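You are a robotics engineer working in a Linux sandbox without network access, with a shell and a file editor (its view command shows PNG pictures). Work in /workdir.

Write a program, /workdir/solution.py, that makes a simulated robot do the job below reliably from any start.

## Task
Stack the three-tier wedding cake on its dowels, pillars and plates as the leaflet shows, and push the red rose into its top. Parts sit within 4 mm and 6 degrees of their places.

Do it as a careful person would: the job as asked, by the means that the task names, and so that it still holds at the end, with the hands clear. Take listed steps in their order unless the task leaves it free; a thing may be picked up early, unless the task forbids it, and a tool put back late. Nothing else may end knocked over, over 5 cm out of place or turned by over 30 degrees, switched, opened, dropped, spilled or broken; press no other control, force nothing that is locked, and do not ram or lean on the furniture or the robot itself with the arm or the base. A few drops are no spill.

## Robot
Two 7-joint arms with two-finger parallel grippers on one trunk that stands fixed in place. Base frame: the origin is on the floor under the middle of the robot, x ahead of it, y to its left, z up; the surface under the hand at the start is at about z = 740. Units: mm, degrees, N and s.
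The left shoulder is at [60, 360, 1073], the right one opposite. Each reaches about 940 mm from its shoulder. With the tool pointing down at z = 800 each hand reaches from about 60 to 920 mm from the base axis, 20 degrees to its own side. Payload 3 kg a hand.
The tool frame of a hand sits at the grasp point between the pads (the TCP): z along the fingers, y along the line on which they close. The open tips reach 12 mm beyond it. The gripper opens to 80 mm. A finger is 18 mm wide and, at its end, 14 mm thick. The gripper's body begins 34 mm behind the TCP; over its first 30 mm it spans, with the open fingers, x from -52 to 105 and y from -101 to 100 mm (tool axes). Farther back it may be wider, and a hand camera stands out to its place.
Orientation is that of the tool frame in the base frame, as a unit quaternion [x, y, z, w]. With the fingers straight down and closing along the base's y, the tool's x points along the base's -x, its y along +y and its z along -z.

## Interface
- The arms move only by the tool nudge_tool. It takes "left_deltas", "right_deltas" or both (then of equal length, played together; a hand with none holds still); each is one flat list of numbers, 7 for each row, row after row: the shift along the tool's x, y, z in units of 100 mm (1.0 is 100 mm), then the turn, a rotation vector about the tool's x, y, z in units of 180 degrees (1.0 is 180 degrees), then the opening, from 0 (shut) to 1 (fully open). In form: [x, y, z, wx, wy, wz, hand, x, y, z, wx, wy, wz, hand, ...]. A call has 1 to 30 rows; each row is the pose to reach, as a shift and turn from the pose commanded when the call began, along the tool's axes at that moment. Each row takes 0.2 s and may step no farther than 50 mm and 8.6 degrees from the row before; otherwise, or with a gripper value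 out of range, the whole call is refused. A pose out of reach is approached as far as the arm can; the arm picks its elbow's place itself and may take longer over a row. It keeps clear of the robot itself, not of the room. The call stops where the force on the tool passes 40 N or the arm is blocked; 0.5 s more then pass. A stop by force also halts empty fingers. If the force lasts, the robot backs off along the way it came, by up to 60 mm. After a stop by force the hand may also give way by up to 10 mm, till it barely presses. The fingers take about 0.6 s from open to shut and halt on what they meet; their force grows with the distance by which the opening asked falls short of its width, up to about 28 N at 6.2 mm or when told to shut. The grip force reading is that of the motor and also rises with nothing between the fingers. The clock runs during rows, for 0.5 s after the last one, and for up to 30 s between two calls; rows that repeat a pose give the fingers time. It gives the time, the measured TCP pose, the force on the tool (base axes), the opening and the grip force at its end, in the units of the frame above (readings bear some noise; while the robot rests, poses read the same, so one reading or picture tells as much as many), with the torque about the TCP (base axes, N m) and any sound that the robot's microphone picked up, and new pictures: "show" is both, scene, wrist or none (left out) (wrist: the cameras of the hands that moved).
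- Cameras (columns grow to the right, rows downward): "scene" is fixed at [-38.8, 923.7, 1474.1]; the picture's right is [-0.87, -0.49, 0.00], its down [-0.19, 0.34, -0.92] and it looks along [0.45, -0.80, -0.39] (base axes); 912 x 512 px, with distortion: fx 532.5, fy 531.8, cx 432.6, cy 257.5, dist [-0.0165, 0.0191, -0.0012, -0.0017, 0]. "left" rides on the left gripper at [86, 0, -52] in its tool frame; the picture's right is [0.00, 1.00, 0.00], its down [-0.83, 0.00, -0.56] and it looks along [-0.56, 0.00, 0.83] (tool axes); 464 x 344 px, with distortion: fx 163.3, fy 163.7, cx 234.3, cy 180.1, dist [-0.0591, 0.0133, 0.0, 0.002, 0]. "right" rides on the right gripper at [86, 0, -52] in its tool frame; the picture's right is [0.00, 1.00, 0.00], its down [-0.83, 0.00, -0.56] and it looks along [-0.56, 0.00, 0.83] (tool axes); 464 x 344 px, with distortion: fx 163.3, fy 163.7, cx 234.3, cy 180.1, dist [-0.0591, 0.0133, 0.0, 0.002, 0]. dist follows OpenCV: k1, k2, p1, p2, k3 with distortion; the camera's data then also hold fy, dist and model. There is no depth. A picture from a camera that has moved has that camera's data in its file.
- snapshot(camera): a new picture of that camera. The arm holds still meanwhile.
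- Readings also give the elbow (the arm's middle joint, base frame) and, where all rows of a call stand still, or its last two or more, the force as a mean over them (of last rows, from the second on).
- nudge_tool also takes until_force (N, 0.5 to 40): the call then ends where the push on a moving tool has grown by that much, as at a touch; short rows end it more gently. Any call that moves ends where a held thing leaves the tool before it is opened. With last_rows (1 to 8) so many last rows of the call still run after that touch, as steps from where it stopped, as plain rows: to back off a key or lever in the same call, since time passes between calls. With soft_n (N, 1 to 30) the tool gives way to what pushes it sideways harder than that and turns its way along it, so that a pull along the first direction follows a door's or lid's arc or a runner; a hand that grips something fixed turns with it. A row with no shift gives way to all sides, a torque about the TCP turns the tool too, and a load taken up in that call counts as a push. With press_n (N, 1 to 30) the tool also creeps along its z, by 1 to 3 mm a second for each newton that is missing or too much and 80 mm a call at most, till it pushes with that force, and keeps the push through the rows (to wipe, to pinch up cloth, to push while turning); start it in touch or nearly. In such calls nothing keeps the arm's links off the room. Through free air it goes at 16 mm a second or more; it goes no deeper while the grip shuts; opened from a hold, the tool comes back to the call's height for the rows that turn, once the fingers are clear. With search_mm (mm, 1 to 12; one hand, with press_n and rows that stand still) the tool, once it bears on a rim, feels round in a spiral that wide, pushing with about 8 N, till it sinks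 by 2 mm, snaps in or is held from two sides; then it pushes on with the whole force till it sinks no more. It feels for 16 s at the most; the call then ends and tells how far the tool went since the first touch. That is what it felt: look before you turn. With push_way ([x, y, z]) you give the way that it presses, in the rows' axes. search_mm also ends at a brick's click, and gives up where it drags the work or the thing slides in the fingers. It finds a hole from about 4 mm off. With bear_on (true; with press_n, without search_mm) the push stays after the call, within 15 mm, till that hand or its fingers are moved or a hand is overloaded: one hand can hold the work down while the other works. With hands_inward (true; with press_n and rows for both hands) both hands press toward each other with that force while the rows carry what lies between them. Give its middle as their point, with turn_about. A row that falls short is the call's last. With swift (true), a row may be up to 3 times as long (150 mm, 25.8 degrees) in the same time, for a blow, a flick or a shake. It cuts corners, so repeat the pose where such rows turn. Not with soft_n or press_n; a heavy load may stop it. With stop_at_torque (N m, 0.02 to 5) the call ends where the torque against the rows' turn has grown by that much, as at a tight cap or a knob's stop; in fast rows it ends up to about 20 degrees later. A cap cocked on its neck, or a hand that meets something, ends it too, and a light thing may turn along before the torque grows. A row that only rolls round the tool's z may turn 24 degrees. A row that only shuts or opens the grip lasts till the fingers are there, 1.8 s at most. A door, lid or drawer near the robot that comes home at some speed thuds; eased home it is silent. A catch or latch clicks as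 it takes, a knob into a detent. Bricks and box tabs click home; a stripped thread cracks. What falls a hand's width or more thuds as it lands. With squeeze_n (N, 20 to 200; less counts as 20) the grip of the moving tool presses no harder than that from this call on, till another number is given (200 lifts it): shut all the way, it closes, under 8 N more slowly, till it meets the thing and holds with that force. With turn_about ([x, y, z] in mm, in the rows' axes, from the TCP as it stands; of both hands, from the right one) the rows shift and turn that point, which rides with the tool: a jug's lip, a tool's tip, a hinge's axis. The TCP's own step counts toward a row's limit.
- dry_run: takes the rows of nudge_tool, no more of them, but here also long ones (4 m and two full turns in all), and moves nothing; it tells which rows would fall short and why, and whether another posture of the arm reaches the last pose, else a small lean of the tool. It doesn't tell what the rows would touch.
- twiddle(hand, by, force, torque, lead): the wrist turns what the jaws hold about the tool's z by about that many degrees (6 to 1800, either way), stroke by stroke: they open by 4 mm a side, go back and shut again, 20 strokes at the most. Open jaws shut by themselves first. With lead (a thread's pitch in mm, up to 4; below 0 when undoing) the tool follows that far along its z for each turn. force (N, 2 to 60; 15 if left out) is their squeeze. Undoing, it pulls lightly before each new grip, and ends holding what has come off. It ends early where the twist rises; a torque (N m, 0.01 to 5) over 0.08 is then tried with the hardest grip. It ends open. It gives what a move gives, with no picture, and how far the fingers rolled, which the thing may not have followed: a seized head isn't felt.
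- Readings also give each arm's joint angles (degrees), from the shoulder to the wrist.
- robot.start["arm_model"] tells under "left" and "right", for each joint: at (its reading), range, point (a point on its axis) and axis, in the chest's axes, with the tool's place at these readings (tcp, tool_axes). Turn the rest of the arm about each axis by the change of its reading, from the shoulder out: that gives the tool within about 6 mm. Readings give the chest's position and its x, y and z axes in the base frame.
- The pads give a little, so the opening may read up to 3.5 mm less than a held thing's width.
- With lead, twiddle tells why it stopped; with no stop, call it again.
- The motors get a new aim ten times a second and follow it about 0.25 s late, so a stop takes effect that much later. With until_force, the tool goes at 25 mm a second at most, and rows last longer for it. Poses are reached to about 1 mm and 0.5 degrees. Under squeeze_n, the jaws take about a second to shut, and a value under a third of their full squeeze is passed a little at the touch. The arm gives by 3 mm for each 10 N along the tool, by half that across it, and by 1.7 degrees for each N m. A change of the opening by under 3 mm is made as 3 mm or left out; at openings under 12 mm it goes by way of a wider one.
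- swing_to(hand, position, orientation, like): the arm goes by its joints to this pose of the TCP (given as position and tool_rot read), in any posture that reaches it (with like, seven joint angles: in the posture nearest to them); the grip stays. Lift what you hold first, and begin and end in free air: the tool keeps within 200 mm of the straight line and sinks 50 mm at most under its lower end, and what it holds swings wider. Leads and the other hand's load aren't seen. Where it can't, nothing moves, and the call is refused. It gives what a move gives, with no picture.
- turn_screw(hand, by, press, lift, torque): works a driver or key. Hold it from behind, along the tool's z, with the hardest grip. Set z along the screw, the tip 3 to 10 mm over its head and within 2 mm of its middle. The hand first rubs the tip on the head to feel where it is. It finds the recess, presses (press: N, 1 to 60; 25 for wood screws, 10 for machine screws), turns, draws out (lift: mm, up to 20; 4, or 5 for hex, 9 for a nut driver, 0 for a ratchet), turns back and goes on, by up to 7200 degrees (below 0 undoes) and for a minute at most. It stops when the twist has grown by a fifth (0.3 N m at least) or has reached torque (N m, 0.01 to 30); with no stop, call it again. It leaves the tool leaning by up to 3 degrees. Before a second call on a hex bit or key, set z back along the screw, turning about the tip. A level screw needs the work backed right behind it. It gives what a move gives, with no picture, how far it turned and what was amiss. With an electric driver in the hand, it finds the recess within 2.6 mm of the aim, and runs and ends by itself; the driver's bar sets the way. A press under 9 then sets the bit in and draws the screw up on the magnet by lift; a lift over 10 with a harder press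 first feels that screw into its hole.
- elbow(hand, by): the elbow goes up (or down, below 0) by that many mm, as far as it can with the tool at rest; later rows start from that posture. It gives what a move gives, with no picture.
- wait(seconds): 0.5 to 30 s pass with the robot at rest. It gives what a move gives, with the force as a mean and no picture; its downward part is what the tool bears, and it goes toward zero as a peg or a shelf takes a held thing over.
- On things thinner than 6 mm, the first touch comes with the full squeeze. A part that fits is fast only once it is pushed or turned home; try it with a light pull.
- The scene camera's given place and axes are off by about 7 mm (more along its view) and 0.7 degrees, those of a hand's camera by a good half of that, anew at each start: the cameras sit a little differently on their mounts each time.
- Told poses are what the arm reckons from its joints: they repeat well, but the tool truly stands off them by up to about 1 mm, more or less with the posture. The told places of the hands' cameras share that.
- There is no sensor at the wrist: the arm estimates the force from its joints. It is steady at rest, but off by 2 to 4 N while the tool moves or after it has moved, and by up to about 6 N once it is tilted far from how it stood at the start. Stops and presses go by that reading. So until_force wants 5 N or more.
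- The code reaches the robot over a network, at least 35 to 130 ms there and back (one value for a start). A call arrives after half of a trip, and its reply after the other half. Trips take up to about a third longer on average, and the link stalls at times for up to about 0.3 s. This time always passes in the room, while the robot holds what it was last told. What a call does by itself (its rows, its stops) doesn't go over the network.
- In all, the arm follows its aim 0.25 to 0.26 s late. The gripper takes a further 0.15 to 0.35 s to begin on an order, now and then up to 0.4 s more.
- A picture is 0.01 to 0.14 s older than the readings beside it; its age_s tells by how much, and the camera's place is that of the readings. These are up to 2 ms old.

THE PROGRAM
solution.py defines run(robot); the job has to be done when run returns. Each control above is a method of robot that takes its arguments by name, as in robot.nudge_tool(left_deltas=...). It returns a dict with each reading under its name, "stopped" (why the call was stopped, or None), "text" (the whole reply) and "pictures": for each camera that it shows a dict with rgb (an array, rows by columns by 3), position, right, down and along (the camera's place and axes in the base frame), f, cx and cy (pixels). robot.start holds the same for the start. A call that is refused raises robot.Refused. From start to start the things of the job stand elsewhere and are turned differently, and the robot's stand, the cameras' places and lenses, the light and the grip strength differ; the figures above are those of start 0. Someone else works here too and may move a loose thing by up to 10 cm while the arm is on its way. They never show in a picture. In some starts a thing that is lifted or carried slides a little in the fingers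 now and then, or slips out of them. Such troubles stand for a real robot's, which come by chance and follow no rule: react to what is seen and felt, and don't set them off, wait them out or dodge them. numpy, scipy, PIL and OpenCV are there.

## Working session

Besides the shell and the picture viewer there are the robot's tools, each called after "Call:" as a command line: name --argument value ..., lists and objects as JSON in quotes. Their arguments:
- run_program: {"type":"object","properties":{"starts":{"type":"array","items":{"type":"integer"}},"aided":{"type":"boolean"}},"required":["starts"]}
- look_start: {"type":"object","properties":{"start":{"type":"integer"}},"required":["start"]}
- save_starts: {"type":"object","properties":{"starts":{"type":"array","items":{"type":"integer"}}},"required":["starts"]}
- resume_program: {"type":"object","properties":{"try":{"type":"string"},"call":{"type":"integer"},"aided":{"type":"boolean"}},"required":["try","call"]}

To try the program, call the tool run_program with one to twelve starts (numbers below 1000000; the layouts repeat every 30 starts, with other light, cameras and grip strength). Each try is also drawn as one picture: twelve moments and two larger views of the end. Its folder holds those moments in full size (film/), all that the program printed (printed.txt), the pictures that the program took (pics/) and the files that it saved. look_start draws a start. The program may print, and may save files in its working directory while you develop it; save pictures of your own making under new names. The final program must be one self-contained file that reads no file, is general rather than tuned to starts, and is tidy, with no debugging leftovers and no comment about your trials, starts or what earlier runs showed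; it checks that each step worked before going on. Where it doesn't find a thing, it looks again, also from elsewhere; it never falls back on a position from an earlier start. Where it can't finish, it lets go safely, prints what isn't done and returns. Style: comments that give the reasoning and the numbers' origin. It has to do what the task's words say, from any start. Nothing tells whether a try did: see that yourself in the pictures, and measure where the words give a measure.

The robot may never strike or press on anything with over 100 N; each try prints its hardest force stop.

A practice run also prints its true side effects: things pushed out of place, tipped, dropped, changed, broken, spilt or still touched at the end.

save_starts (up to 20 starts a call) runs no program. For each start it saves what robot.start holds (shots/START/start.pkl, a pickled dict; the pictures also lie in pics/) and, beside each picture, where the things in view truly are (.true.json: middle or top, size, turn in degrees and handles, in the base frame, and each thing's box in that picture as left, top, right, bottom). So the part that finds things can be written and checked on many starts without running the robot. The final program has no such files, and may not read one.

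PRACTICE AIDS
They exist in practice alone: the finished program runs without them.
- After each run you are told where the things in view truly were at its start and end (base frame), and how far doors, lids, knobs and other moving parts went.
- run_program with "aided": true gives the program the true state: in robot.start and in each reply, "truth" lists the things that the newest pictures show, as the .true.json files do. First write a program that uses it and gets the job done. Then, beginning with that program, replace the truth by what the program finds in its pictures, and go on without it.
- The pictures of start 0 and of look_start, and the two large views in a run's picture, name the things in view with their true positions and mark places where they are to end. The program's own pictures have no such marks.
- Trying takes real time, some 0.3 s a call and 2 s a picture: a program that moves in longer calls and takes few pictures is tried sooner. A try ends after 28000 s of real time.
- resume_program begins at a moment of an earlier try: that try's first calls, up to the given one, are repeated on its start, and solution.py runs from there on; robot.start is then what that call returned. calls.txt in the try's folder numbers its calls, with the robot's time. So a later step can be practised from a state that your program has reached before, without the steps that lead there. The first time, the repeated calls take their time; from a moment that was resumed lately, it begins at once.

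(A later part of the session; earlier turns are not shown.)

```bash
cd /workdir; ls; ls src runs; cat src/m2.py
```

```text
cal0.py
chk.py
ex1.py
ex2.py
ex3.py
ex4.py
ex5.py
ex6.py
ex7.py
fake.py
kinds.py
lib0.py
meas.py
mont.py
pe.py
pics
reach.py
runs
shots
solution.py
src
start0
tmp.py
tri.py
v
runs:
003_start0
004_start3
005_start3
006_start3
007_start3
008_start3
009_start3
010_start3
011_start3
012_start3
013_start3
014_start3
015_start3
016_start3
017_start3
018_start3
019_start3
020_start3
021_start3
022_start3
023_start1
023_start2
023_start4
023_start5
024_start6

src:
a_motion.py
dbg.py
m2.py
v2.py
import numpy as np
import cv2
from scipy.ndimage import map_coordinates, maximum_filter
from scipy.optimize import least_squares
from scipy.spatial.transform import Rotation

UP = np.array([0.0, 0.0, 1.0])
LENS = np.array([86.0, 0.0, -52.0])


def turn(axis, degrees):
    return Rotation.from_rotvec(np.radians(degrees) * np.asarray(axis, float)).as_matrix()


def heading(degrees):
    return np.array([np.cos(np.radians(degrees)), np.sin(np.radians(degrees)), 0.0])


def bearing(v):
    return np.degrees(np.arctan2(v[1], v[0]))


def wrap(degrees, period=360.0):
    return (degrees + period / 2) % period - period / 2


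def tool(yaw, lean, roll=0.0):
    return turn(UP, yaw) @ turn([0, -1, 0], lean) @ np.diag([-1.0, 1.0, -1.0]) @ turn(UP, roll)


def angle_between(a, b):
    return np.degrees(Rotation.from_matrix(a.T @ b).magnitude())


class Hand:
    def __init__(self, robot, side):
        self.robot, self.side = robot, side
        self.sign = 1 if side == "left" else -1
        self.shoulder = np.array([60.0, 360.0 * self.sign, 1073.0])
        self.opening = 80.0
        self.mount = np.zeros(6)
        self.read(robot.start)

    def read(self, reply):
        key = self.side + "_"
        self.p = np.array(reply[key + "position"], float)
        self.R = Rotation.from_quat(reply[key + "tool_rot"]).as_matrix()
        self.clock = reply["clock"]
        self.gap = reply[key + "finger_gap"]
        self.squeeze = reply[key + "grasp_force"]
        self.force = np.array(reply.get(key + "mean force", reply[key + "contact_force"]), float)
        self.joints = np.array(reply[key + "joint angles"], float)

    def rows(self, poses):
        flat = []
        for p, R in poses:
            flat += [*(self.R.T @ (p - self.p) / 100), *(Rotation.from_matrix(self.R.T @ R).as_rotvec() / np.pi), self.opening / 80]
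        return [float(v) for v in flat]

    def move(self, p=None, R=None, **options):
        return self.follow([(self.p if p is None else p, self.R if R is None else R)], **options)

    def follow(self, route, **options):
        return move({self: route}, **options)

    def shift(self, by, **options):
        return self.move(self.p + by, **options)

    def settle(self, p, R, within=0.4, **options):
        for _ in range(4):
            stopped = self.move(p, R, **options)
            if stopped or (np.linalg.norm(self.p - p) < within and angle_between(self.R, R) < 0.3):
                break
        return stopped

    def set_opening(self, mm):
        self.opening = float(np.clip(mm, 0, 80))
        self.move(hold=3)

    def roll(self, degrees):
        steps = np.linspace(0, degrees, 1 + int(np.ceil(abs(degrees) / 22.5)))[1:]
        rows = [v for a in steps for v in (0, 0, 0, 0, 0, a / 180, self.opening / 80)]
        self.read(self.robot.nudge_tool(**{self.side + "_deltas": [float(v) for v in rows]}))

    def natural_yaw(self, p):
        return bearing(p - self.shoulder)

    def wrist(self, p, R):
        z = R[:, 2]
        flange = p - 207 * z
        back = self.shoulder - flange
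        back -= (back @ z) * z
        return flange + 88 * back / np.linalg.norm(back)

    def reach(self, p, R):
        return np.linalg.norm(self.wrist(p, R) - self.shoulder)


def move(routes, step=45.0, hold=2, **options):
    hands = list(routes)
    paths = {hand: [(hand.p, hand.R)] for hand in hands}
    for leg in zip(*routes.values()):
        starts = [paths[hand][-1] for hand in hands]
        count = max(np.linalg.norm(b[0] - a[0]) / (b[2:] or [step])[0] for a, b in zip(starts, leg))
        count = int(np.ceil(max(count, *(angle_between(a[1], b[1]) / 7.5 for a, b in zip(starts, leg)), 0.1)))
        for hand, a, b in zip(hands, starts, leg):
            spin = Rotation.from_matrix(a[1].T @ b[1]).as_rotvec()
            paths[hand] += [(a[0] + s * (b[0] - a[0]), a[1] @ Rotation.from_rotvec(s * spin).as_matrix()) for s in np.arange(1, count + 1) / count]
    paths = {hand: path[1:] + path[-1:] * hold for hand, path in paths.items()}
    total = len(paths[hands[0]])
    for first in range(0, total, 30):
        rows = {hand.side + "_deltas": hand.rows(path[first:first + 30]) for hand, path in paths.items()}
        reply = hands[0].robot.nudge_tool(**rows, **options)
        for hand in hands:
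            hand.read(reply)
        if reply["stopped"]:
            return reply["stopped"]
        for hand, path in paths.items():
            p, R = path[:first + 30][-1]
            more = first + 30 < total
            if np.linalg.norm(hand.p - p) > (4 if more else 9) or angle_between(hand.R, R) > (1 if more else 3):
                return "fell short"
    return None


def block(x, y, z):
    axes = [np.linspace(a, b, 2 + int(abs(b - a) / 12)) for a, b in (x, y, z)]
    grid = np.stack(np.meshgrid(*axes, indexing="ij"), -1).reshape(-1, 3)
    return grid[((grid == grid.min(0)) | (grid == grid.max(0))).any(1)]


HAND_BODY = np.vstack([block((-20, 20), (-101, 101), (-82, -34)), block((-52, 52), (-52, 52), (-160, -46))[::2],
                       block((-10, 12), (-30, 30), (-25, 0)) @ turn([0, 1, 0], -34).T + LENS])
HAND_BODY = HAND_BODY[(HAND_BODY[:, 0] < 25) | (HAND_BODY[:, 0] > 60) | (HAND_BODY[:, 2] < -85)]


def outline(hand, p, R, gap):
    fingers = [block((-9, 9), sorted((s * (gap / 2 + a), s * (gap / 2 + b))), z)
               for s in (-1, 1) for a, b, z in ((0, 14, (-8, 12)), (8, 24, (-18, -8)), (14, 36, (-34, -18)))]
    points = np.vstack(fingers + [HAND_BODY]) @ R.T + p
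    wrist = hand.wrist(p, R)
    side = np.cross(R[:, 2], wrist - p)
    side /= np.linalg.norm(side)
    balls = [wrist + d * side for d in (-50, 0, 50)] + [wrist + (hand.shoulder + 250 * UP - wrist) * s for s in (0.1, 0.2, 0.3)]
    return np.vstack([np.c_[points, np.zeros(len(points))], np.c_[balls, np.full(6, 65.0)]])


def clearance(points, posts):
    posts = np.asarray(posts, float).reshape(-1, 4)
    beside = np.hypot(points[:, :1] - posts[:, 0], points[:, 1:2] - posts[:, 1]) - posts[:, 3]
    above = points[:, 2:3] - posts[:, 2]
    apart = np.hypot(np.maximum(beside, 0), np.maximum(above, 0)) + np.minimum(np.maximum(beside, above), 0)
    return (apart - points[:, 3:]).min()


def best_yaw(hand, p, lean, gap, posts, yaws=None, high=60):
    best = (-1e9, 0.0)
    natural = hand.natural_yaw(p)
    for yaw in natural + np.arange(-60, 61, 7.5) if yaws is None else yaws:
        R = tool(yaw, lean)
        spare = 712 - max(hand.reach(p, R), hand.reach(p + high * UP, R))
        if spare < 0:
            continue
        score = min(clearance(outline(hand, p, R, gap), posts), 14) + 0.2 * min(spare, 20) - 4 - 0.04 * abs(wrap(yaw - natural))
        best = max(best, (score, yaw))
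    return best
```

```bash
cd /workdir; cat src/v2.py; cat pe.py; cat kinds.py
```

```text
LENS_AXES = turn([0, -1, 0], 34.21) @ turn(UP, 90)
PAD = np.array([[-9.5, 44.0, -4.6], [-9.5, 48.8, -4.6], [9.5, 48.8, -4.6], [9.5, 48.8, 9.1], [9.5, 44.0, 9.1]])


class View:
    FOCAL, SIZE = 230.0, (720, 560)

    def __init__(self, hand, shot):
        self.hand = hand
        self.axes = np.array([shot["right"], shot["down"], shot["along"]], float).T
        self.tcp, self.tool = hand.p, self.axes @ LENS_AXES.T
        self.place = self.tcp + self.tool @ LENS
        self.middle = np.array(self.SIZE) / 2
        lens = np.array([[shot["f"], 0, shot["cx"]], [0, shot["fy"], shot["cy"]], [0, 0, 1]])
        ideal = np.array([[self.FOCAL, 0, self.middle[0]], [0, self.FOCAL, self.middle[1]], [0, 0, 1]])
        maps = cv2.initUndistortRectifyMap(lens, np.array(shot["dist"], float), None, ideal, self.SIZE, cv2.CV_32FC1)
        rgb = cv2.remap(shot["rgb"].astype(np.float32), *maps, cv2.INTER_CUBIC, borderValue=[np.nan] * 3)
        self.rgb = cv2.GaussianBlur(np.maximum(rgb, 0), (0, 0), 0.8)
        r, g, b = np.moveaxis(np.log(self.rgb + 15), 2, 0).copy()
        self.layers = {"white": (r + g + 2 * b) / 4, "wood": r - b - 0.5 * g, "warm": r - b, "red": r - g}

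    def pose(self, mount=None):
        mount = self.hand.mount if mount is None else mount
        return self.place + self.axes @ mount[:3], self.axes @ Rotation.from_rotvec(mount[3:], degrees=True).as_matrix()

    def project(self, points, mount=None):
        place, axes = self.pose(mount)
        local = (points - place) @ axes
        return local[..., :2] * (self.FOCAL / np.maximum(local[..., 2:], 1)) + self.middle

    def at_height(self, pixels, z):
        place, axes = self.pose()
        rays = np.c_[(pixels - self.middle) / self.FOCAL, np.ones(len(pixels))] @ axes.T
        return place + rays * np.abs((z - place[2]) / rays[:, 2:])

    def sample(self, layer, points):
        pixels = self.project(points).astype(np.float32)
        return np.vstack([cv2.remap(self.layers[layer], pixels[i:i + 30000], None, cv2.INTER_LINEAR, borderValue=np.nan)
                          for i in range(0, len(pixels), 30000)])

    def dots(self):
        grey = np.nan_to_num(self.rgb.mean(2))
        around = cv2.morphologyEx(grey, cv2.MORPH_CLOSE, cv2.getStructuringElement(cv2.MORPH_ELLIPSE, (41, 41)))
        count, labels, boxes, _ = cv2.connectedComponentsWithStats((grey < 0.55 * around).astype(np.uint8))
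        found = []
        for label, (x, y, w, h, area) in enumerate(boxes):
            if not (8 < area < 1200 and 6 <= x < self.SIZE[0] - w - 6 and 6 <= y < self.SIZE[1] - h - 6):
                continue
            box = np.s_[y - 6:y + h + 6, x - 6:x + w + 6]
            away = cv2.distanceTransform((labels[box] != label).astype(np.uint8), cv2.DIST_L2, 3)
            ring = grey[box][(away > 3) & (away < 6)]
            if ring.std() < 0.08 * ring.mean() and grey[box].min() < 0.4 * ring.mean():
                weight = np.clip(0.9 - grey[box] / np.median(ring), 0, 0.55) * (away <= 3)
                found.append([np.average(axis, weights=weight) for axis in np.mgrid[box][::-1]])
        return np.array(found).reshape(-1, 2)


def rim(layer, sign, radius, drop=0.0, at=(0, 0), weight=1.0):
    return ("rim", layer, sign, radius, np.array([drop]), np.array([*at, 0.0]), weight)


def sides(layer, sign, radius, drops, at=(0, 0), weight=1.0):
    return ("sides", layer, sign, radius, np.linspace(*drops, 12), np.array([*at, 0.0]), weight)


def support(view, model, places, blur, strong=0.25):
    total = 0.0
    for form, layer, sign, radius, drops, at, weight in model:
        axis = places[:, None] + at - drops[:, None] * UP
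        sight = axis - view.pose()[0]
        distance = np.linalg.norm(sight, axis=2, keepdims=True)
        span = np.minimum(np.maximum(blur, 1.2 * distance / 163), 0.9 * radius)
        if form == "rim":
            out = np.array([heading(a) for a in np.linspace(0, 180, 8 if radius < 20 else 20, endpoint=False)])
            edge = radius
        else:
            out = np.cross(sight, UP)
            flat = np.linalg.norm(out, axis=2, keepdims=True)
            out = out / flat
            edge = radius / np.sqrt(np.maximum(1 - (radius / flat) ** 2, 0.3))
        steps = [np.nan_to_num(sign * (view.sample(layer, axis + way * (edge - span) * out) - view.sample(layer, axis + way * (edge + span) * out)))
                 for way in (-1, 1)]
        a, b = np.tanh(np.array(steps) / strong)
        total = total + weight * ((a + b) / 2 - abs(a - b) / 4).mean(1)
    return total / sum(part[-1] for part in model)


def grid(middle, half, step):
    x, y = (np.arange(-h, h + step / 2, step) for h in np.broadcast_to(half, 2))
    return np.stack(np.meshgrid(x, y, [0.0], indexing="ij"), -1)[:, :, 0] + middle


def refine(views, model, near, within=6.0):
    best = np.array(near, float)
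    for half, step, blur, strong in ((within, max(1.0, within / 40), 2.0, 0.25), (2.0, 0.4, 0.0, 0.6), (0.4, 0.1, 0.0, 0.6)):
        places = grid(best, half, step).reshape(-1, 3)
        best = places[np.argmax(sum(support(view, model, places, blur, strong) for view in views))]
    return best, np.mean([support(view, model, best[None], 2.0) for view in views])


def pad_marks(views):
    greys = np.nan_to_num([view.rgb.mean(2) for view in views])
    grey, patchy = greys.mean(0), cv2.blur(greys.max(0), (23, 35))
    view, marks = views[0], []
    for side in (-1, 1):
        corners = view.tcp + PAD * [1, side, 1] @ view.tool.T
        seen, middle = view.project(corners), corners.mean(0)
        shifts = grid(0, 28, 1.0)[..., :2].reshape(-1, 2)
        darkest = shifts[np.argmin(map_coordinates(patchy, (shifts + view.project(middle)).T[::-1], order=1))]
        shifts = darkest + grid(0, 8, 0.2)[..., :2].reshape(-1, 1, 2)
        contrast = 0
        for a, b in zip(seen, seen[1:]):
            out = np.array([a[1] - b[1], b[0] - a[0]]) / np.linalg.norm(b - a)
            out *= np.sign(out @ (a - seen.mean(0)))
            along = shifts + np.linspace(a, b, 8)[1:-1]
            contrast += sum(way * map_coordinates(grey, (along + 1.2 * way * out).T[::-1], order=1) for way in (-1, 1)).mean(0)
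        marks.append((view, middle, view.project(middle) + shifts[np.argmax(contrast), 0]))
    return marks
exec(open('src/m2.py').read());exec(open('src/v2.py').read())
import pickle,glob,time
np.set_printoptions(suppress=True,precision=2,linewidth=200)
A=np.array
class H:
    def __init__(s):s.mount=np.zeros(6)
def load(f,h):
    d=pickle.load(open(f,'rb'));h.p=A([x for k,x in d['o'].items() if k.endswith('t_position') and (not 'left_position' in d['o'] or not 'right_position' in d['o'] or k[0]==('r' if f.split('/')[-1][0] in 'rs' else 'l'))][0],float);v=View(h,d['cam']);v.o=d['o'];v.name=f.split('/')[-1][:-4];return v
def holes(c,yaw,n,ring): return A([c+ring*heading(yaw+360/n*i) for i in range(n)])
def calib(h,vs,show=True,pads=True):
    h.mount=np.zeros(6);marks=pad_marks(vs) if pads else []
    x0=A([795,50,842,45,700,320,844,0.]);P=lambda x:np.vstack([holes(x[:3],x[3],4,52),holes(x[4:7],x[7],3,34)])
    obs=[]
    for v in vs:
        D=v.dots()
        for j,u in enumerate(v.project(P(x0))):
            if len(D):
                e=np.linalg.norm(D-u,axis=1)
                if e.min()<14:obs.append((v,j,D[e.argmin()]))
    f=lambda x:np.r_[np.concatenate([v.project(P(x[6:])[j],x[:6])-u for v,j,u in obs]+[v.project(p,x[:6])-u for v,p,u in marks])/.3,x[:3]/2.5,x[3:6]/.4,(x[6:]-x0)/30]
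    r=least_squares(f,np.r_[np.zeros(6),x0],loss='soft_l1');h.mount=r.x[:6]
    if show:print('n',len(obs),'rms',(r.fun[:2*len(obs)].std()*.3).round(2),'mount',r.x[:6],'sd',np.sqrt(np.diag(np.linalg.inv(r.jac.T@r.jac)))[:9],'\n   ',r.x[6:]-x0)
    return r.x[6:]
M={'D':(874,[sides("wood",1,6,(3,38),weight=1.5),sides("wood",1,6,(40,92))]),
   'd':(840,[sides("wood",1,4.5,(3,58))]),
   'L':(810,[rim("white",1,14),rim("white",-1,6.9),sides("warm",1,11.5,(10,50))]),
   'l':(795,[rim("white",1,11.5),rim("white",-1,5.4),sides("warm",1,9.3,(8,38))]),
   'P':(780,[rim("white",1,81,14),sides("white",-1,6.5,(4,12),weight=.5)]),
   'p':(780,[rim("white",1,53.5,14),sides("white",-1,6.5,(4,12),weight=.5)]),
   't':(804,[rim("white",1,32,2),rim("white",-1,2.5)]),
   'r':(811,[rim("red",1,21,10)])}
TRUE={'D':[(630,-115-48*i) for i in range(4)],'L':[(697,-115-62*i) for i in range(4)],'d':[(780+50*i,-115) for i in range(3)],'l':[(630,110-60*i) for i in range(3)],'P':[(830,-255)],'p':[(860,375)],'t':[(865,240)],'r':[(631,-314)]}
def detect(vs,k,n):
    z,m=M[k];G=grid(A([750,0,z]),(210,480),3.0);P=G.reshape(-1,3).astype(np.float32)
    S=np.sort([support(v,m,P,2.5) for v in vs],0)[-3:].mean(0).reshape(G.shape[:2])
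    pk=np.argwhere(S==maximum_filter(S,11));pk=pk[np.argsort(-S[tuple(pk.T)])][:n]
    return [(G[tuple(i)],S[tuple(i)]) for i in pk]
```

```bash
cd /workdir; cat ex6.py; cat ex5.py; cat ex3.py; cat src/dbg.py; cat fake.py; cat mont.py
```

```text
A=np.array
NAMES={'D':'long cake dowel','L':'long cake pillar','d':'short cake dowel','l':'short cake pillar','P':'large separator','p':'small separator','t':'top cake','r':'rose','m':'middle cake'}
def world():
    W={'bottom':[795,50,842,91],'board':[795,50,754,115],'mid':[700,320,844,66],'midb':[700,320,776,77],'top':[865,240,804,35],'P':[830,-255,766,82],'p':[860,375,766,54],'rose':[631,-314,811,23],'mat':[750,0,750,2000]}
    for i in range(4): W['D%d'%i]=[630,-115-48*i,874,6];W['L%d'%i]=[697,-115-62*i,810,14]
    for i in range(3): W['d%d'%i]=[780+50*i,-115,840,4.5];W['l%d'%i]=[630,110-60*i,795,11.5]
    return W
def plan(h,W,key,pick,place,gap,skip=(),leans=(30,25,35,20),dyaw=None):
    posts=[v for k,v in W.items() if k!=key];posts2=[v for k,v in W.items() if k!=key and k not in skip];best=(-1e9,)
    for i,lean in enumerate(leans):
        if dyaw is None:
            a=best_yaw(h,pick,lean,gap+14,posts);b=best_yaw(h,place,lean,gap+8,posts2)
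        else:
            a,b=max((((best_yaw(h,pick,lean,gap+14,posts,[y]),best_yaw(h,place,lean,gap+8,posts2,[y+d]))) for y in np.arange(-75,76,7.5) for d in dyaw),key=lambda t:min(t[0][0],t[1][0]))
        s=min(a[0],b[0])+.2*max(a[0],b[0])-.5*i
        if s>best[0]: best=(s,lean,a[1],b[1],a[0],b[0])
        if min(a[0],b[0])>8:break
    print(key,'t',h.clock,np.round(best[1:],1));return best[1:4]
def truth(o,name,p):
    ts=[t for t in o.get('truth') or [] if name in t['name']]
    ts.sort(key=lambda t:np.linalg.norm(A(t['centre'])-p))
    return ts[0] if ts else None
def tshow(t): return t and (t['centre'],t['yaw'],t['tilt'])
def park(h,x=470,y=300):
    z=max(1080,h.p[2]);h.follow([(A([h.p[0]-20,h.p[1],z]),h.R),(A([x,y*h.sign,z]),tool(0,5))])
def cam(c,yaw,lean,roll=0):
    R=tool(yaw,lean,roll);return A(c,float)-R@LENS,R
def survey(h):
    s=h.sign;n=h.side[0]
    for i,(c,yaw,lean,roll) in enumerate([([620,260*s,1010],-10*s,-8,0),([660,40*s,1000],-28*s,8,0),([720,130*s,1000],-25*s,25,-90*s),([790,20*s,1000],-25*s,34,180),([790,240*s,1000],-10*s,30,180)]):
        p,R=cam(c,yaw,lean,roll)
        if i in(2,3):h.roll(-90*s)
        st=h.move(p,R);snap(h,'S%s%d'%(n,i));say(h,'survey',st,h.clock)
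    h.roll(180*s)
def insert(h,hover,R,entry):
    for dx,dy in[(0,0)]+[(1.8*np.cos(a),1.8*np.sin(a)) for a in np.radians([0,180,60,240,120,300])]:
        h.settle(hover+[dx,dy,0]-(entry-2)*UP,R,within=.6);z=h.p[2];h.shift(-6*UP,step=2);lag=h.p[2]-z+6
        if lag<1.5: return True
        say(h,'probe',dx,dy,round(lag,1));h.shift(7*UP)
def pick(h,W,k,down,w,below,lean,y0,zc,grip=0,extra=14):
    "zc: top - centre"
    R=tool(y0,lean);h.opening=min(80,w+extra);safe=max(v[2] for v in W.values())
    for n in range(3):
        g=A(W[k][:3],float)-down*UP
        z=max(safe+45,g[2]+110);side=A([-np.sin(np.radians(y0)),np.cos(np.radians(y0)),0])*h.sign
        first=g+100*UP+75*side+25*heading(y0);R1=tool(y0-20*h.sign,lean-15)
        h.follow([(A([*h.p[:2],max(z,h.p[2])]),h.R),(A([*first[:2],max(z,first[2])]),R1),(first,R1)]);snap(h,k+'a')
        h.move(g+65*UP,R);t=truth(snap(h,k+'b'),NAMES[k[0]],A(W[k][:3])-zc*UP)
        if t and np.linalg.norm(A(t['centre'][:2])-W[k][:2])>2.5: print('MOVED',k,tshow(t));W[k][:2]=t['centre'][:2];continue
        break
    h.settle(g,R,step=20,within=.6);h.set_opening(grip);say(h,'gripped');return g,R
def carry(h,W,k,g,below,hover,R1,zc,down):
    safe=max(v[2] for kk,v in W.items() if kk!=k)+below+25;safe=max(safe,hover[2]+20)
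    s=h.follow([(h.p+30*UP,h.R,15),(A([*h.p[:2],safe]),h.R),(A([*hover[:2],safe]),R1),(hover,R1,25)])
    if s:print('STOP',s)
    o=snap(h,k+'c');t=truth(o,NAMES[k[0]],h.p);e=t and A(t['centre'])-(h.p+(down-zc)*UP)
    print('  held',tshow(t),'err',e,'gap',h.gap)
    if s or h.gap<3 or (t and (np.linalg.norm(e)>2.2 or t['tilt']>1)):
        print('TROUBLE');o=h.robot.snapshot(camera='scene');print([(t['name'],tshow(t)) for t in o['truth'] if NAMES[k[0]] in t['name']])
    return t
def scene(h,name):
    o=h.robot.snapshot(camera='scene');pickle.dump(dict(cam=o['pictures']['scene'],o={'p':h.p,'R':h.R,'truth':o.get('truth')}),open(name+'.pkl','wb'))
def level(h,W,lv,c,a0):
    n,ring,D,P=(4,52,'D','L') if lv==0 else (3,34,'d','l');top=c[2]
    holes=sorted([c+ring*heading(a0+360/n*i) for i in range(n)],key=lambda p:-p[0]-.3*p[1])
    dl,dr,dp,pl,pr=(120,6,45,60,14) if lv==0 else (86,4.5,30,45,11.5)
    for K,ln,r,down,entry,seat in((D,dl,dr,7,top,top+dp),(P,pl,pr,12,top+dp,top+pl)):
        for i,hp in enumerate(holes):
            k=K+str(i);place=A([*hp[:2],seat-down]);below=ln-down
            lean,y0,y1=plan(h,W,k,A(W[k][:3],float)-down*UP,place,2*r)
            g,R=pick(h,W,k,down,2*r,below,lean,y0,ln/2);R=tool(y1,lean);hover=A([*hp[:2],entry+below+10])
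            t=carry(h,W,k,g,below,hover,R,ln/2,down)
            if i==1:scene(h,k+'s')
            if h.gap<3: print('LOST');return
            if t and t['tilt']>2:return
            if t and np.linalg.norm(A(t['centre'])-(h.p+(down-ln/2)*UP))>2.2: e=A(t['centre'])-(h.p+(down-ln/2)*UP);hover-=e;place-=e
            if not insert(h,hover,R,10): print('MISSED');return
            s=h.shift(UP*(place[2]+1.5-h.p[2]),step=5,until_force=7)
            if s:say(h,'down',s[:30],h.p[2]-place[2])
            h.set_opening(2*r+8);h.shift(60*UP,step=20);print('  placed',tshow(truth(snap(h,k+'e'),NAMES[K],A([*hp[:2],seat-ln/2]))),hp);W[k]=[*hp[:2],seat,r]
    return True
def run(robot):
    r,l=Hand(robot,'right'),Hand(robot,'left');W=world()
    park(r,560,400);survey(l);park(l);survey(r)
    level(r,W,0,A([795.,50,842]),45)
LEAN,GAP=46,56
def fork(c,yaw,depth,lean=LEAN,gap=GAP):
    "c: middle, z = height of the finger's upper corner"
    t=np.radians(lean);f=12*np.sin(t)+9*np.cos(t);u=9*np.sin(t)-12*np.cos(t)
    return A(c,float)-heading(yaw)*(np.sqrt(76.5**2-gap**2/4)-depth+f)-u*UP,tool(yaw,lean,180)
def truth(o,name,p=None):
    ts=[t for t in o['truth'] if name in t['name']]
    if p is not None: ts.sort(key=lambda t:np.linalg.norm(A(t['centre'])[:2]-p[:2]))
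    return ts[0] if ts else None
def midtier(robot,hands):
    r,l=hands
    Y={l:-97,r:66};LE={l:55,r:42};c=A([700,320,0.])
    def go(c,z,depth,name='x',pic=True,who=hands,corner=False,**k):
        G={h:fork(c+(z-(0 if corner else depth/np.tan(np.radians(LE[h]))))*UP,Y[h],depth,LE[h]) for h in who};s=move(G,**k)
        print('go',c,round(z,1),depth,s,*[(h.p-G[h][0],h.force) for h in who])
        if pic:near(snap(l,name),'middle',c)
        assert not s
    l.opening=r.opening=GAP
    for h,p in((l,[700,480,1020.]),(r,[640,80,1020.])):
        h.move(A(p),tool(Y[h]*.6,30));h.move(A(p),tool(Y[h],LE[h]));say(h,'pre')
        h.move(R=tool(Y[h],LE[h],-90*h.sign),hold=0);h.move(R=tool(Y[h],LE[h],180));say(h,'flip')
    go(c,800,-6,pic=False,step=25,corner=True);go(c,765,-6,'Ml1',step=8);snap(r,'Mr1')
    go(c,772,8,'Ml2',step=4);snap(r,'Mr2');go(c,786,9,'Ml3',step=3);snap(r,'Mr3');go(c,850,9,step=10);go(c,948,9,'Ml4',step=15);d=A([795,50,0.])
    go((c+d)/2,948,9,step=15);go(d,948,9,step=15);go(d,930,9,'Ml5',step=5);snap(r,'Mr5')
    for h in(r,l):
        t=np.radians(LE[h])
        for k in(7,5,3,1,-3):
            zz=908.5+min(18*np.sin(t),(np.sqrt(82**2-GAP**2/4)-np.sqrt(76.5**2-GAP**2/4)+k)*np.tan(t))
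            go(d,zz,k,who=[h],step=1.5,corner=True)
        go(d,zz,-20,who=[h],step=8,corner=True)
    go(d,1030,-50,'Ml9',corner=True);o=snap(r,'Mr9');near(o,'middle',d)
    t=truth(o,'middle')
    for h in hands:
        h.move(A([640,50+200*h.sign,1090.]),tool(Y[h]*.8,LEAN,180));h.move(R=tool(Y[h]*.6,LEAN,-90*h.sign),hold=0);h.move(R=tool(Y[h]*.4,30));park(h);say(h,'parked')
    return t
def level1(robot,hands,W,t):
    cx=A([*t['centre'][:2],979.]);a0=t['yaw']+90
    holes=sorted([cx+34*heading(a0+120*i) for i in range(3)],key=lambda p:-p[0]+.1*p[1])
    for kind in('dowel','pillar'):
      for i,hp in enumerate(holes):
        if kind=='dowel': k='d%d'%i;pick=A(W[k][:3],float)-7*UP;below=79;entry=979;w=9;place=hp+(28-7)*UP
        else: k='l%d'%i;pick=A(W[k][:3],float)-12*UP;below=33;entry=dt;w=23;place=hp+33*UP
        h,lean,y0,y1=plan(hands,W,k,pick,place,w)
        o=hands[1-hands.index(h)];safe=max(v[2] for v in W.values())+below+15
        (park(o) if abs(o.p[1])<390 else 0);R=tool(y0,lean);h.opening=w+14;h.move(A([*h.p[:2],max(h.p[2],safe-below+40)]));h.move(A([*pick[:2],h.p[2]]),R);h.settle(pick+60*UP,R);near(snap(h,k+'a'),kind,pick,25);s=h.settle(pick,R,step=15);say(h,'pick',s);h.set_opening(0);snap(h,k+'b');s=h.shift(30*UP,step=10);s=s or h.move(A([*h.p[:2],safe]));say(h,'lifted',s)
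        R=tool(y1,lean);hover=A([*hp[:2],entry+below+10]);s=h.move(A([*hp[:2],safe]),R);h.settle(hover,R);say(h,'hover',s,hover)
        near(snap(h,k+'c'),kind,hp,25)
        if h.gap<3: print('LOST');return
        if not insert(h,hover,R,10,k): print('MISSED');return
        s=h.shift(UP*(place[2]+(6 if kind=='dowel' else 1.5)-h.p[2]),step=5,until_force=6);say(h,'down',s);h.set_opening(w+8);h.shift(50*UP,step=15);oo=snap(h,k+'e');near(oo,kind,hp,25)
        tt=truth(oo,'short cake '+kind,hp);W[k]=[*hp[:2],tt['foot_top_z'][1],w/2]
        if kind=='dowel':dt=W[k][2]
    return True
def run(robot):
    r,l=hands=fresh(robot)
    if not plate(robot,r,l,(830,-255),902,7.5,7.5,30,'P'):return
    t=midtier(robot,hands)
    if t['tilt']>2:return
    W=world()
    for k in list(W):
        if k[0] in 'DLP': del W[k]
    W['P']=[795,50,911,82];W['mid']=[795,50,979,65];W['midb']=[700,320,772,44]
    level1(robot,hands,W,t)
def fresh(robot):
    robot.start=dict(robot.start)
    for s in('left','right'):
        if s+'_position' not in robot.start: pass
    o=robot.wait(seconds=.5);robot.start.update(o)
    hands=[Hand(robot,'right'),Hand(robot,'left')]
    for h in hands:h.opening=h.gap
    return hands
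def plate(robot,h,o,src,top,y0,y1,lean,k):
    R=tool(y0,lean);h.opening=30;h.move(A([*h.p[:2],top+100]));h.move(A([*src,h.p[2]]),R);h.settle(A([*src,840.]),R);snap(h,k+'a');h.settle(A([*src,783.]),R,step=15);say(h,'pick');h.set_opening(0);snap(h,k+'b');h.shift(10*UP,step=5);h.move(A([*src,top+70]));say(h,'lift')
    R=tool(y1,lean);hover=A([795,50,top+33+12.]);h.move(hover+25*UP,R);h.settle(hover,R);near(snap(h,k+'c'),'plate',C,30)
    t=A([795,50,top+18.])
    ok=insert(h,hover,R,12,k)
    if not ok:return
    s=h.shift(UP*(top+22-h.p[2]),step=2,until_force=6);say(h,'down',s);h.set_opening(26);h.shift(60*UP,step=15);near(snap(h,k+'e'),'plate',C,30);return True
def fork(c,yaw,depth,lean=52,gap=50):
    return A(c,float)-heading(yaw)*(np.sqrt(76.5**2-gap**2/4)-depth+15)-5*UP,tool(yaw,lean,180)
def midtier(robot,hands):
    r,l=hands
    Y={l:-102,r:73};c=A([700,320,772.])
    def go(c,depth,name='x',pic=True,**k):
        s=move({h:fork(c,Y[h],depth) for h in hands},**k)
        print('go',c,depth,s,*[(h.p-fork(c,Y[h],depth)[0],h.force,h.joints.round().astype(int)) for h in hands])
        if pic:near(snap(l,name),'middle',c)
        assert not s
    l.opening=r.opening=50
    for h,p in((l,[700,480,1020.]),(r,[640,80,1020.])):
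        h.move(A(p),tool(Y[h]*.6,30));h.move(A(p),tool(Y[h],52));say(h,'pre')
        h.move(R=tool(Y[h],52,-90*h.sign),hold=0);h.move(R=tool(Y[h],52,180));say(h,'flip')
    go(c+150*UP,-40,'Ml0');snap(r,'Mr0');go(c+20*UP,-8,pic=False,step=25);go(c,-8,pic=False,step=6);go(c,0,'Ml1',step=5);snap(r,'Mr1')
    go(c,24,'Ml2',step=3);go(c+15*UP,24,'Ml3',step=4);go(c+60*UP,24,step=10);go(c+170*UP,24,'Ml4',step=15);d=A([795,50,907.])
    go((c+d)/2+105*UP,24,step=15);go(d+40*UP,24,step=15);go(d+22*UP,24,'Ml5',step=5);snap(r,'Mr5')
    for k in(20,16,12,9,6):go(d+21.5*UP,k,step=2)
    go(d+14*UP,-3,step=2);go(d+14*UP,-25,step=8)
    go(d+130*UP,-60,'Ml9');near(snap(r,'Mr9'),'',d)
def run(robot):
    r,l=hands=fresh(robot)
    if not plate(robot,r,l,(830,-255),902,7.5,7.5,30,'P'):return
    midtier(robot,hands)

import pickle,time
np.set_printoptions(suppress=True,precision=1,linewidth=220)
def snap(hand,name,**extra):
    o=hand.robot.snapshot(camera=hand.side)
    pickle.dump(dict(cam=o['pictures'][hand.side],o={hand.side+'_position':hand.p,'R':hand.R,'gap':hand.gap,'truth':o.get('truth'),'side':hand.side,**extra}),open(name+'.pkl','wb'))
    return o
def say(h,*a): print(h.side[0],*a,'p',h.p,'F',h.force,'gap',h.gap,h.squeeze,'q',h.joints.round().astype(int))
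def near(o,name,p,r=60):
    for t in o.get('truth') or []:
        if name in t['name'] and np.linalg.norm(np.array(t['centre'])[:2]-p[:2])<r: print('    T',t['name'],t['centre'],t['yaw'],t['tilt'],t['foot_top_z'])
import pickle,numpy as np
from scipy.spatial.transform import Rotation as Rot
class Fake:
    class Refused(Exception):pass
    def __init__(s):
        s.start=pickle.load(open('/workdir/shots/0/start.pkl','rb'));s.o=dict(s.start);s.o['stopped']=None;s.n=0
    def nudge_tool(s,**k):
        s.n+=1
        for side in('left','right'):
            if side+'_deltas' in k:
                a=np.array(k[side+'_deltas']).reshape(-1,7);assert len(a)<=30;pa=np.zeros(7)
                for b in a:
                    assert np.linalg.norm(b[:3]-pa[:3])<=.5,b;an=np.degrees((Rot.from_rotvec(pa[3:6]*np.pi).inv()*Rot.from_rotvec(b[3:6]*np.pi)).magnitude());assert an<=(24 if not b[:5].any() else 8.6),an;pa=b
                R=Rot.from_quat(s.o[side+'_tool_rot']);s.o[side+'_position']=s.o[side+'_position']+R.apply(a[-1,:3]*100);s.o[side+'_tool_rot']=(R*Rot.from_rotvec(a[-1,3:6]*np.pi)).as_quat();s.o[side+'_finger_gap']=max(10,a[-1,6]*80)
        s.o['clock']=round(s.o['clock']+len(a)*.2+.6,1);return dict(s.o)
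    def snapshot(s,camera): return dict(pictures=s.start['pictures'])
    def wait(s,seconds): return dict(s.o)
if __name__=='__main__':
    import os,sys;sys.path.insert(0,'/workdir');import solution;os.makedirs('/tmp/f',exist_ok=True);os.chdir('/tmp/f');f=Fake();solution.run(f);print(f.n,f.o['clock'])
import sys,cv2,pickle,numpy as np
def load(f):
    if f.endswith('.pkl'): return pickle.load(open(f,'rb'))['cam']['rgb'][:,:,::-1].copy()
    return cv2.imread(f)
def mont(files,out,k=2,cols=2,flip=True,gam=.75):
    ims=[]
    for f in files:
        f,*crop=f.split(':')
        im=load(f)
        if flip and im.shape[1]==464: im=im[::-1,::-1]
        if crop:
            x,y,w=map(int,crop[0].split(','));im=im[y:y+int(w*344/464),x:x+w]
        im=cv2.resize(im,(int(464*k),int(344*k)),interpolation=cv2.INTER_CUBIC)
        im=(255*(im/255.)**gam).astype(np.uint8)
        cv2.putText(im,f.split('/')[-1],(5,20),0,.6,(0,255,255),2);ims.append(im)
    while len(ims)%cols: ims.append(ims[0]*0)
    cv2.imwrite(out,np.vstack([np.hstack(ims[i:i+cols]) for i in range(0,len(ims),cols)]))
if __name__=='__main__':
    mont(sys.argv[4:],sys.argv[1],float(sys.argv[2]),int(sys.argv[3]))
```

```bash
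cd /workdir; ls runs/023_start1 runs/022_start3 | head -150 | tr '\n' ' '; ls shots | tr '\n' ' '; R=runs/023_start1; python3 mont.py v/a.png 1.3 3 $R/Sl0.pkl $R/Sl1.pkl $R/Sl2.pkl $R/Sr0.pkl $R/Sr1.pkl $R/Sr2.pkl $R/D0a.pkl $R/D0b.pkl $R/D0c.pkl
```

```text
runs/022_start3: Ml1.pkl Ml2.pkl Ml3.pkl Ml4.pkl Ml5.pkl Ml9.pkl Mr1.pkl Mr2.pkl Mr3.pkl Mr5.pkl Mr9.pkl Pa.pkl Pb.pkl Pc.pkl Pe.pkl calls.txt d0a.pkl d0b.pkl d0c.pkl d0e.pkl d1a.pkl d1b.pkl d1c.pkl d1e.pkl d2a.pkl d2b.pkl d2c.pkl d2e.pkl film film.png l0a.pkl l0b.pkl l0c.pkl l0e.pkl l1a.pkl l1b.pkl l1c.pkl l1e.pkl l2a.pkl l2b.pkl l2c.pkl l2e.pkl pics printed.txt solution.py x.pkl  runs/023_start1: D0a.pkl D0b.pkl D0c.pkl D0e.pkl D1a.pkl D1b.pkl D1c.pkl D1e.pkl D1s.pkl D2a.pkl D2b.pkl D2c.pkl D2e.pkl D3a.pkl D3b.pkl D3c.pkl D3e.pkl L0a.pkl L0b.pkl L0c.pkl L0e.pkl L1a.pkl L1b.pkl L1c.pkl L1s.pkl Sl0.pkl Sl1.pkl Sl2.pkl Sl3.pkl Sl4.pkl Sr0.pkl Sr1.pkl Sr2.pkl Sr3.pkl Sr4.pkl calls.txt film film.png pics printed.txt solution.py 0 1 10 11 12 13 14 15 16 17 18 19 2 20 21 22 23 24 25 26 27 28 29 3 4 5 6 7 8 9 
```

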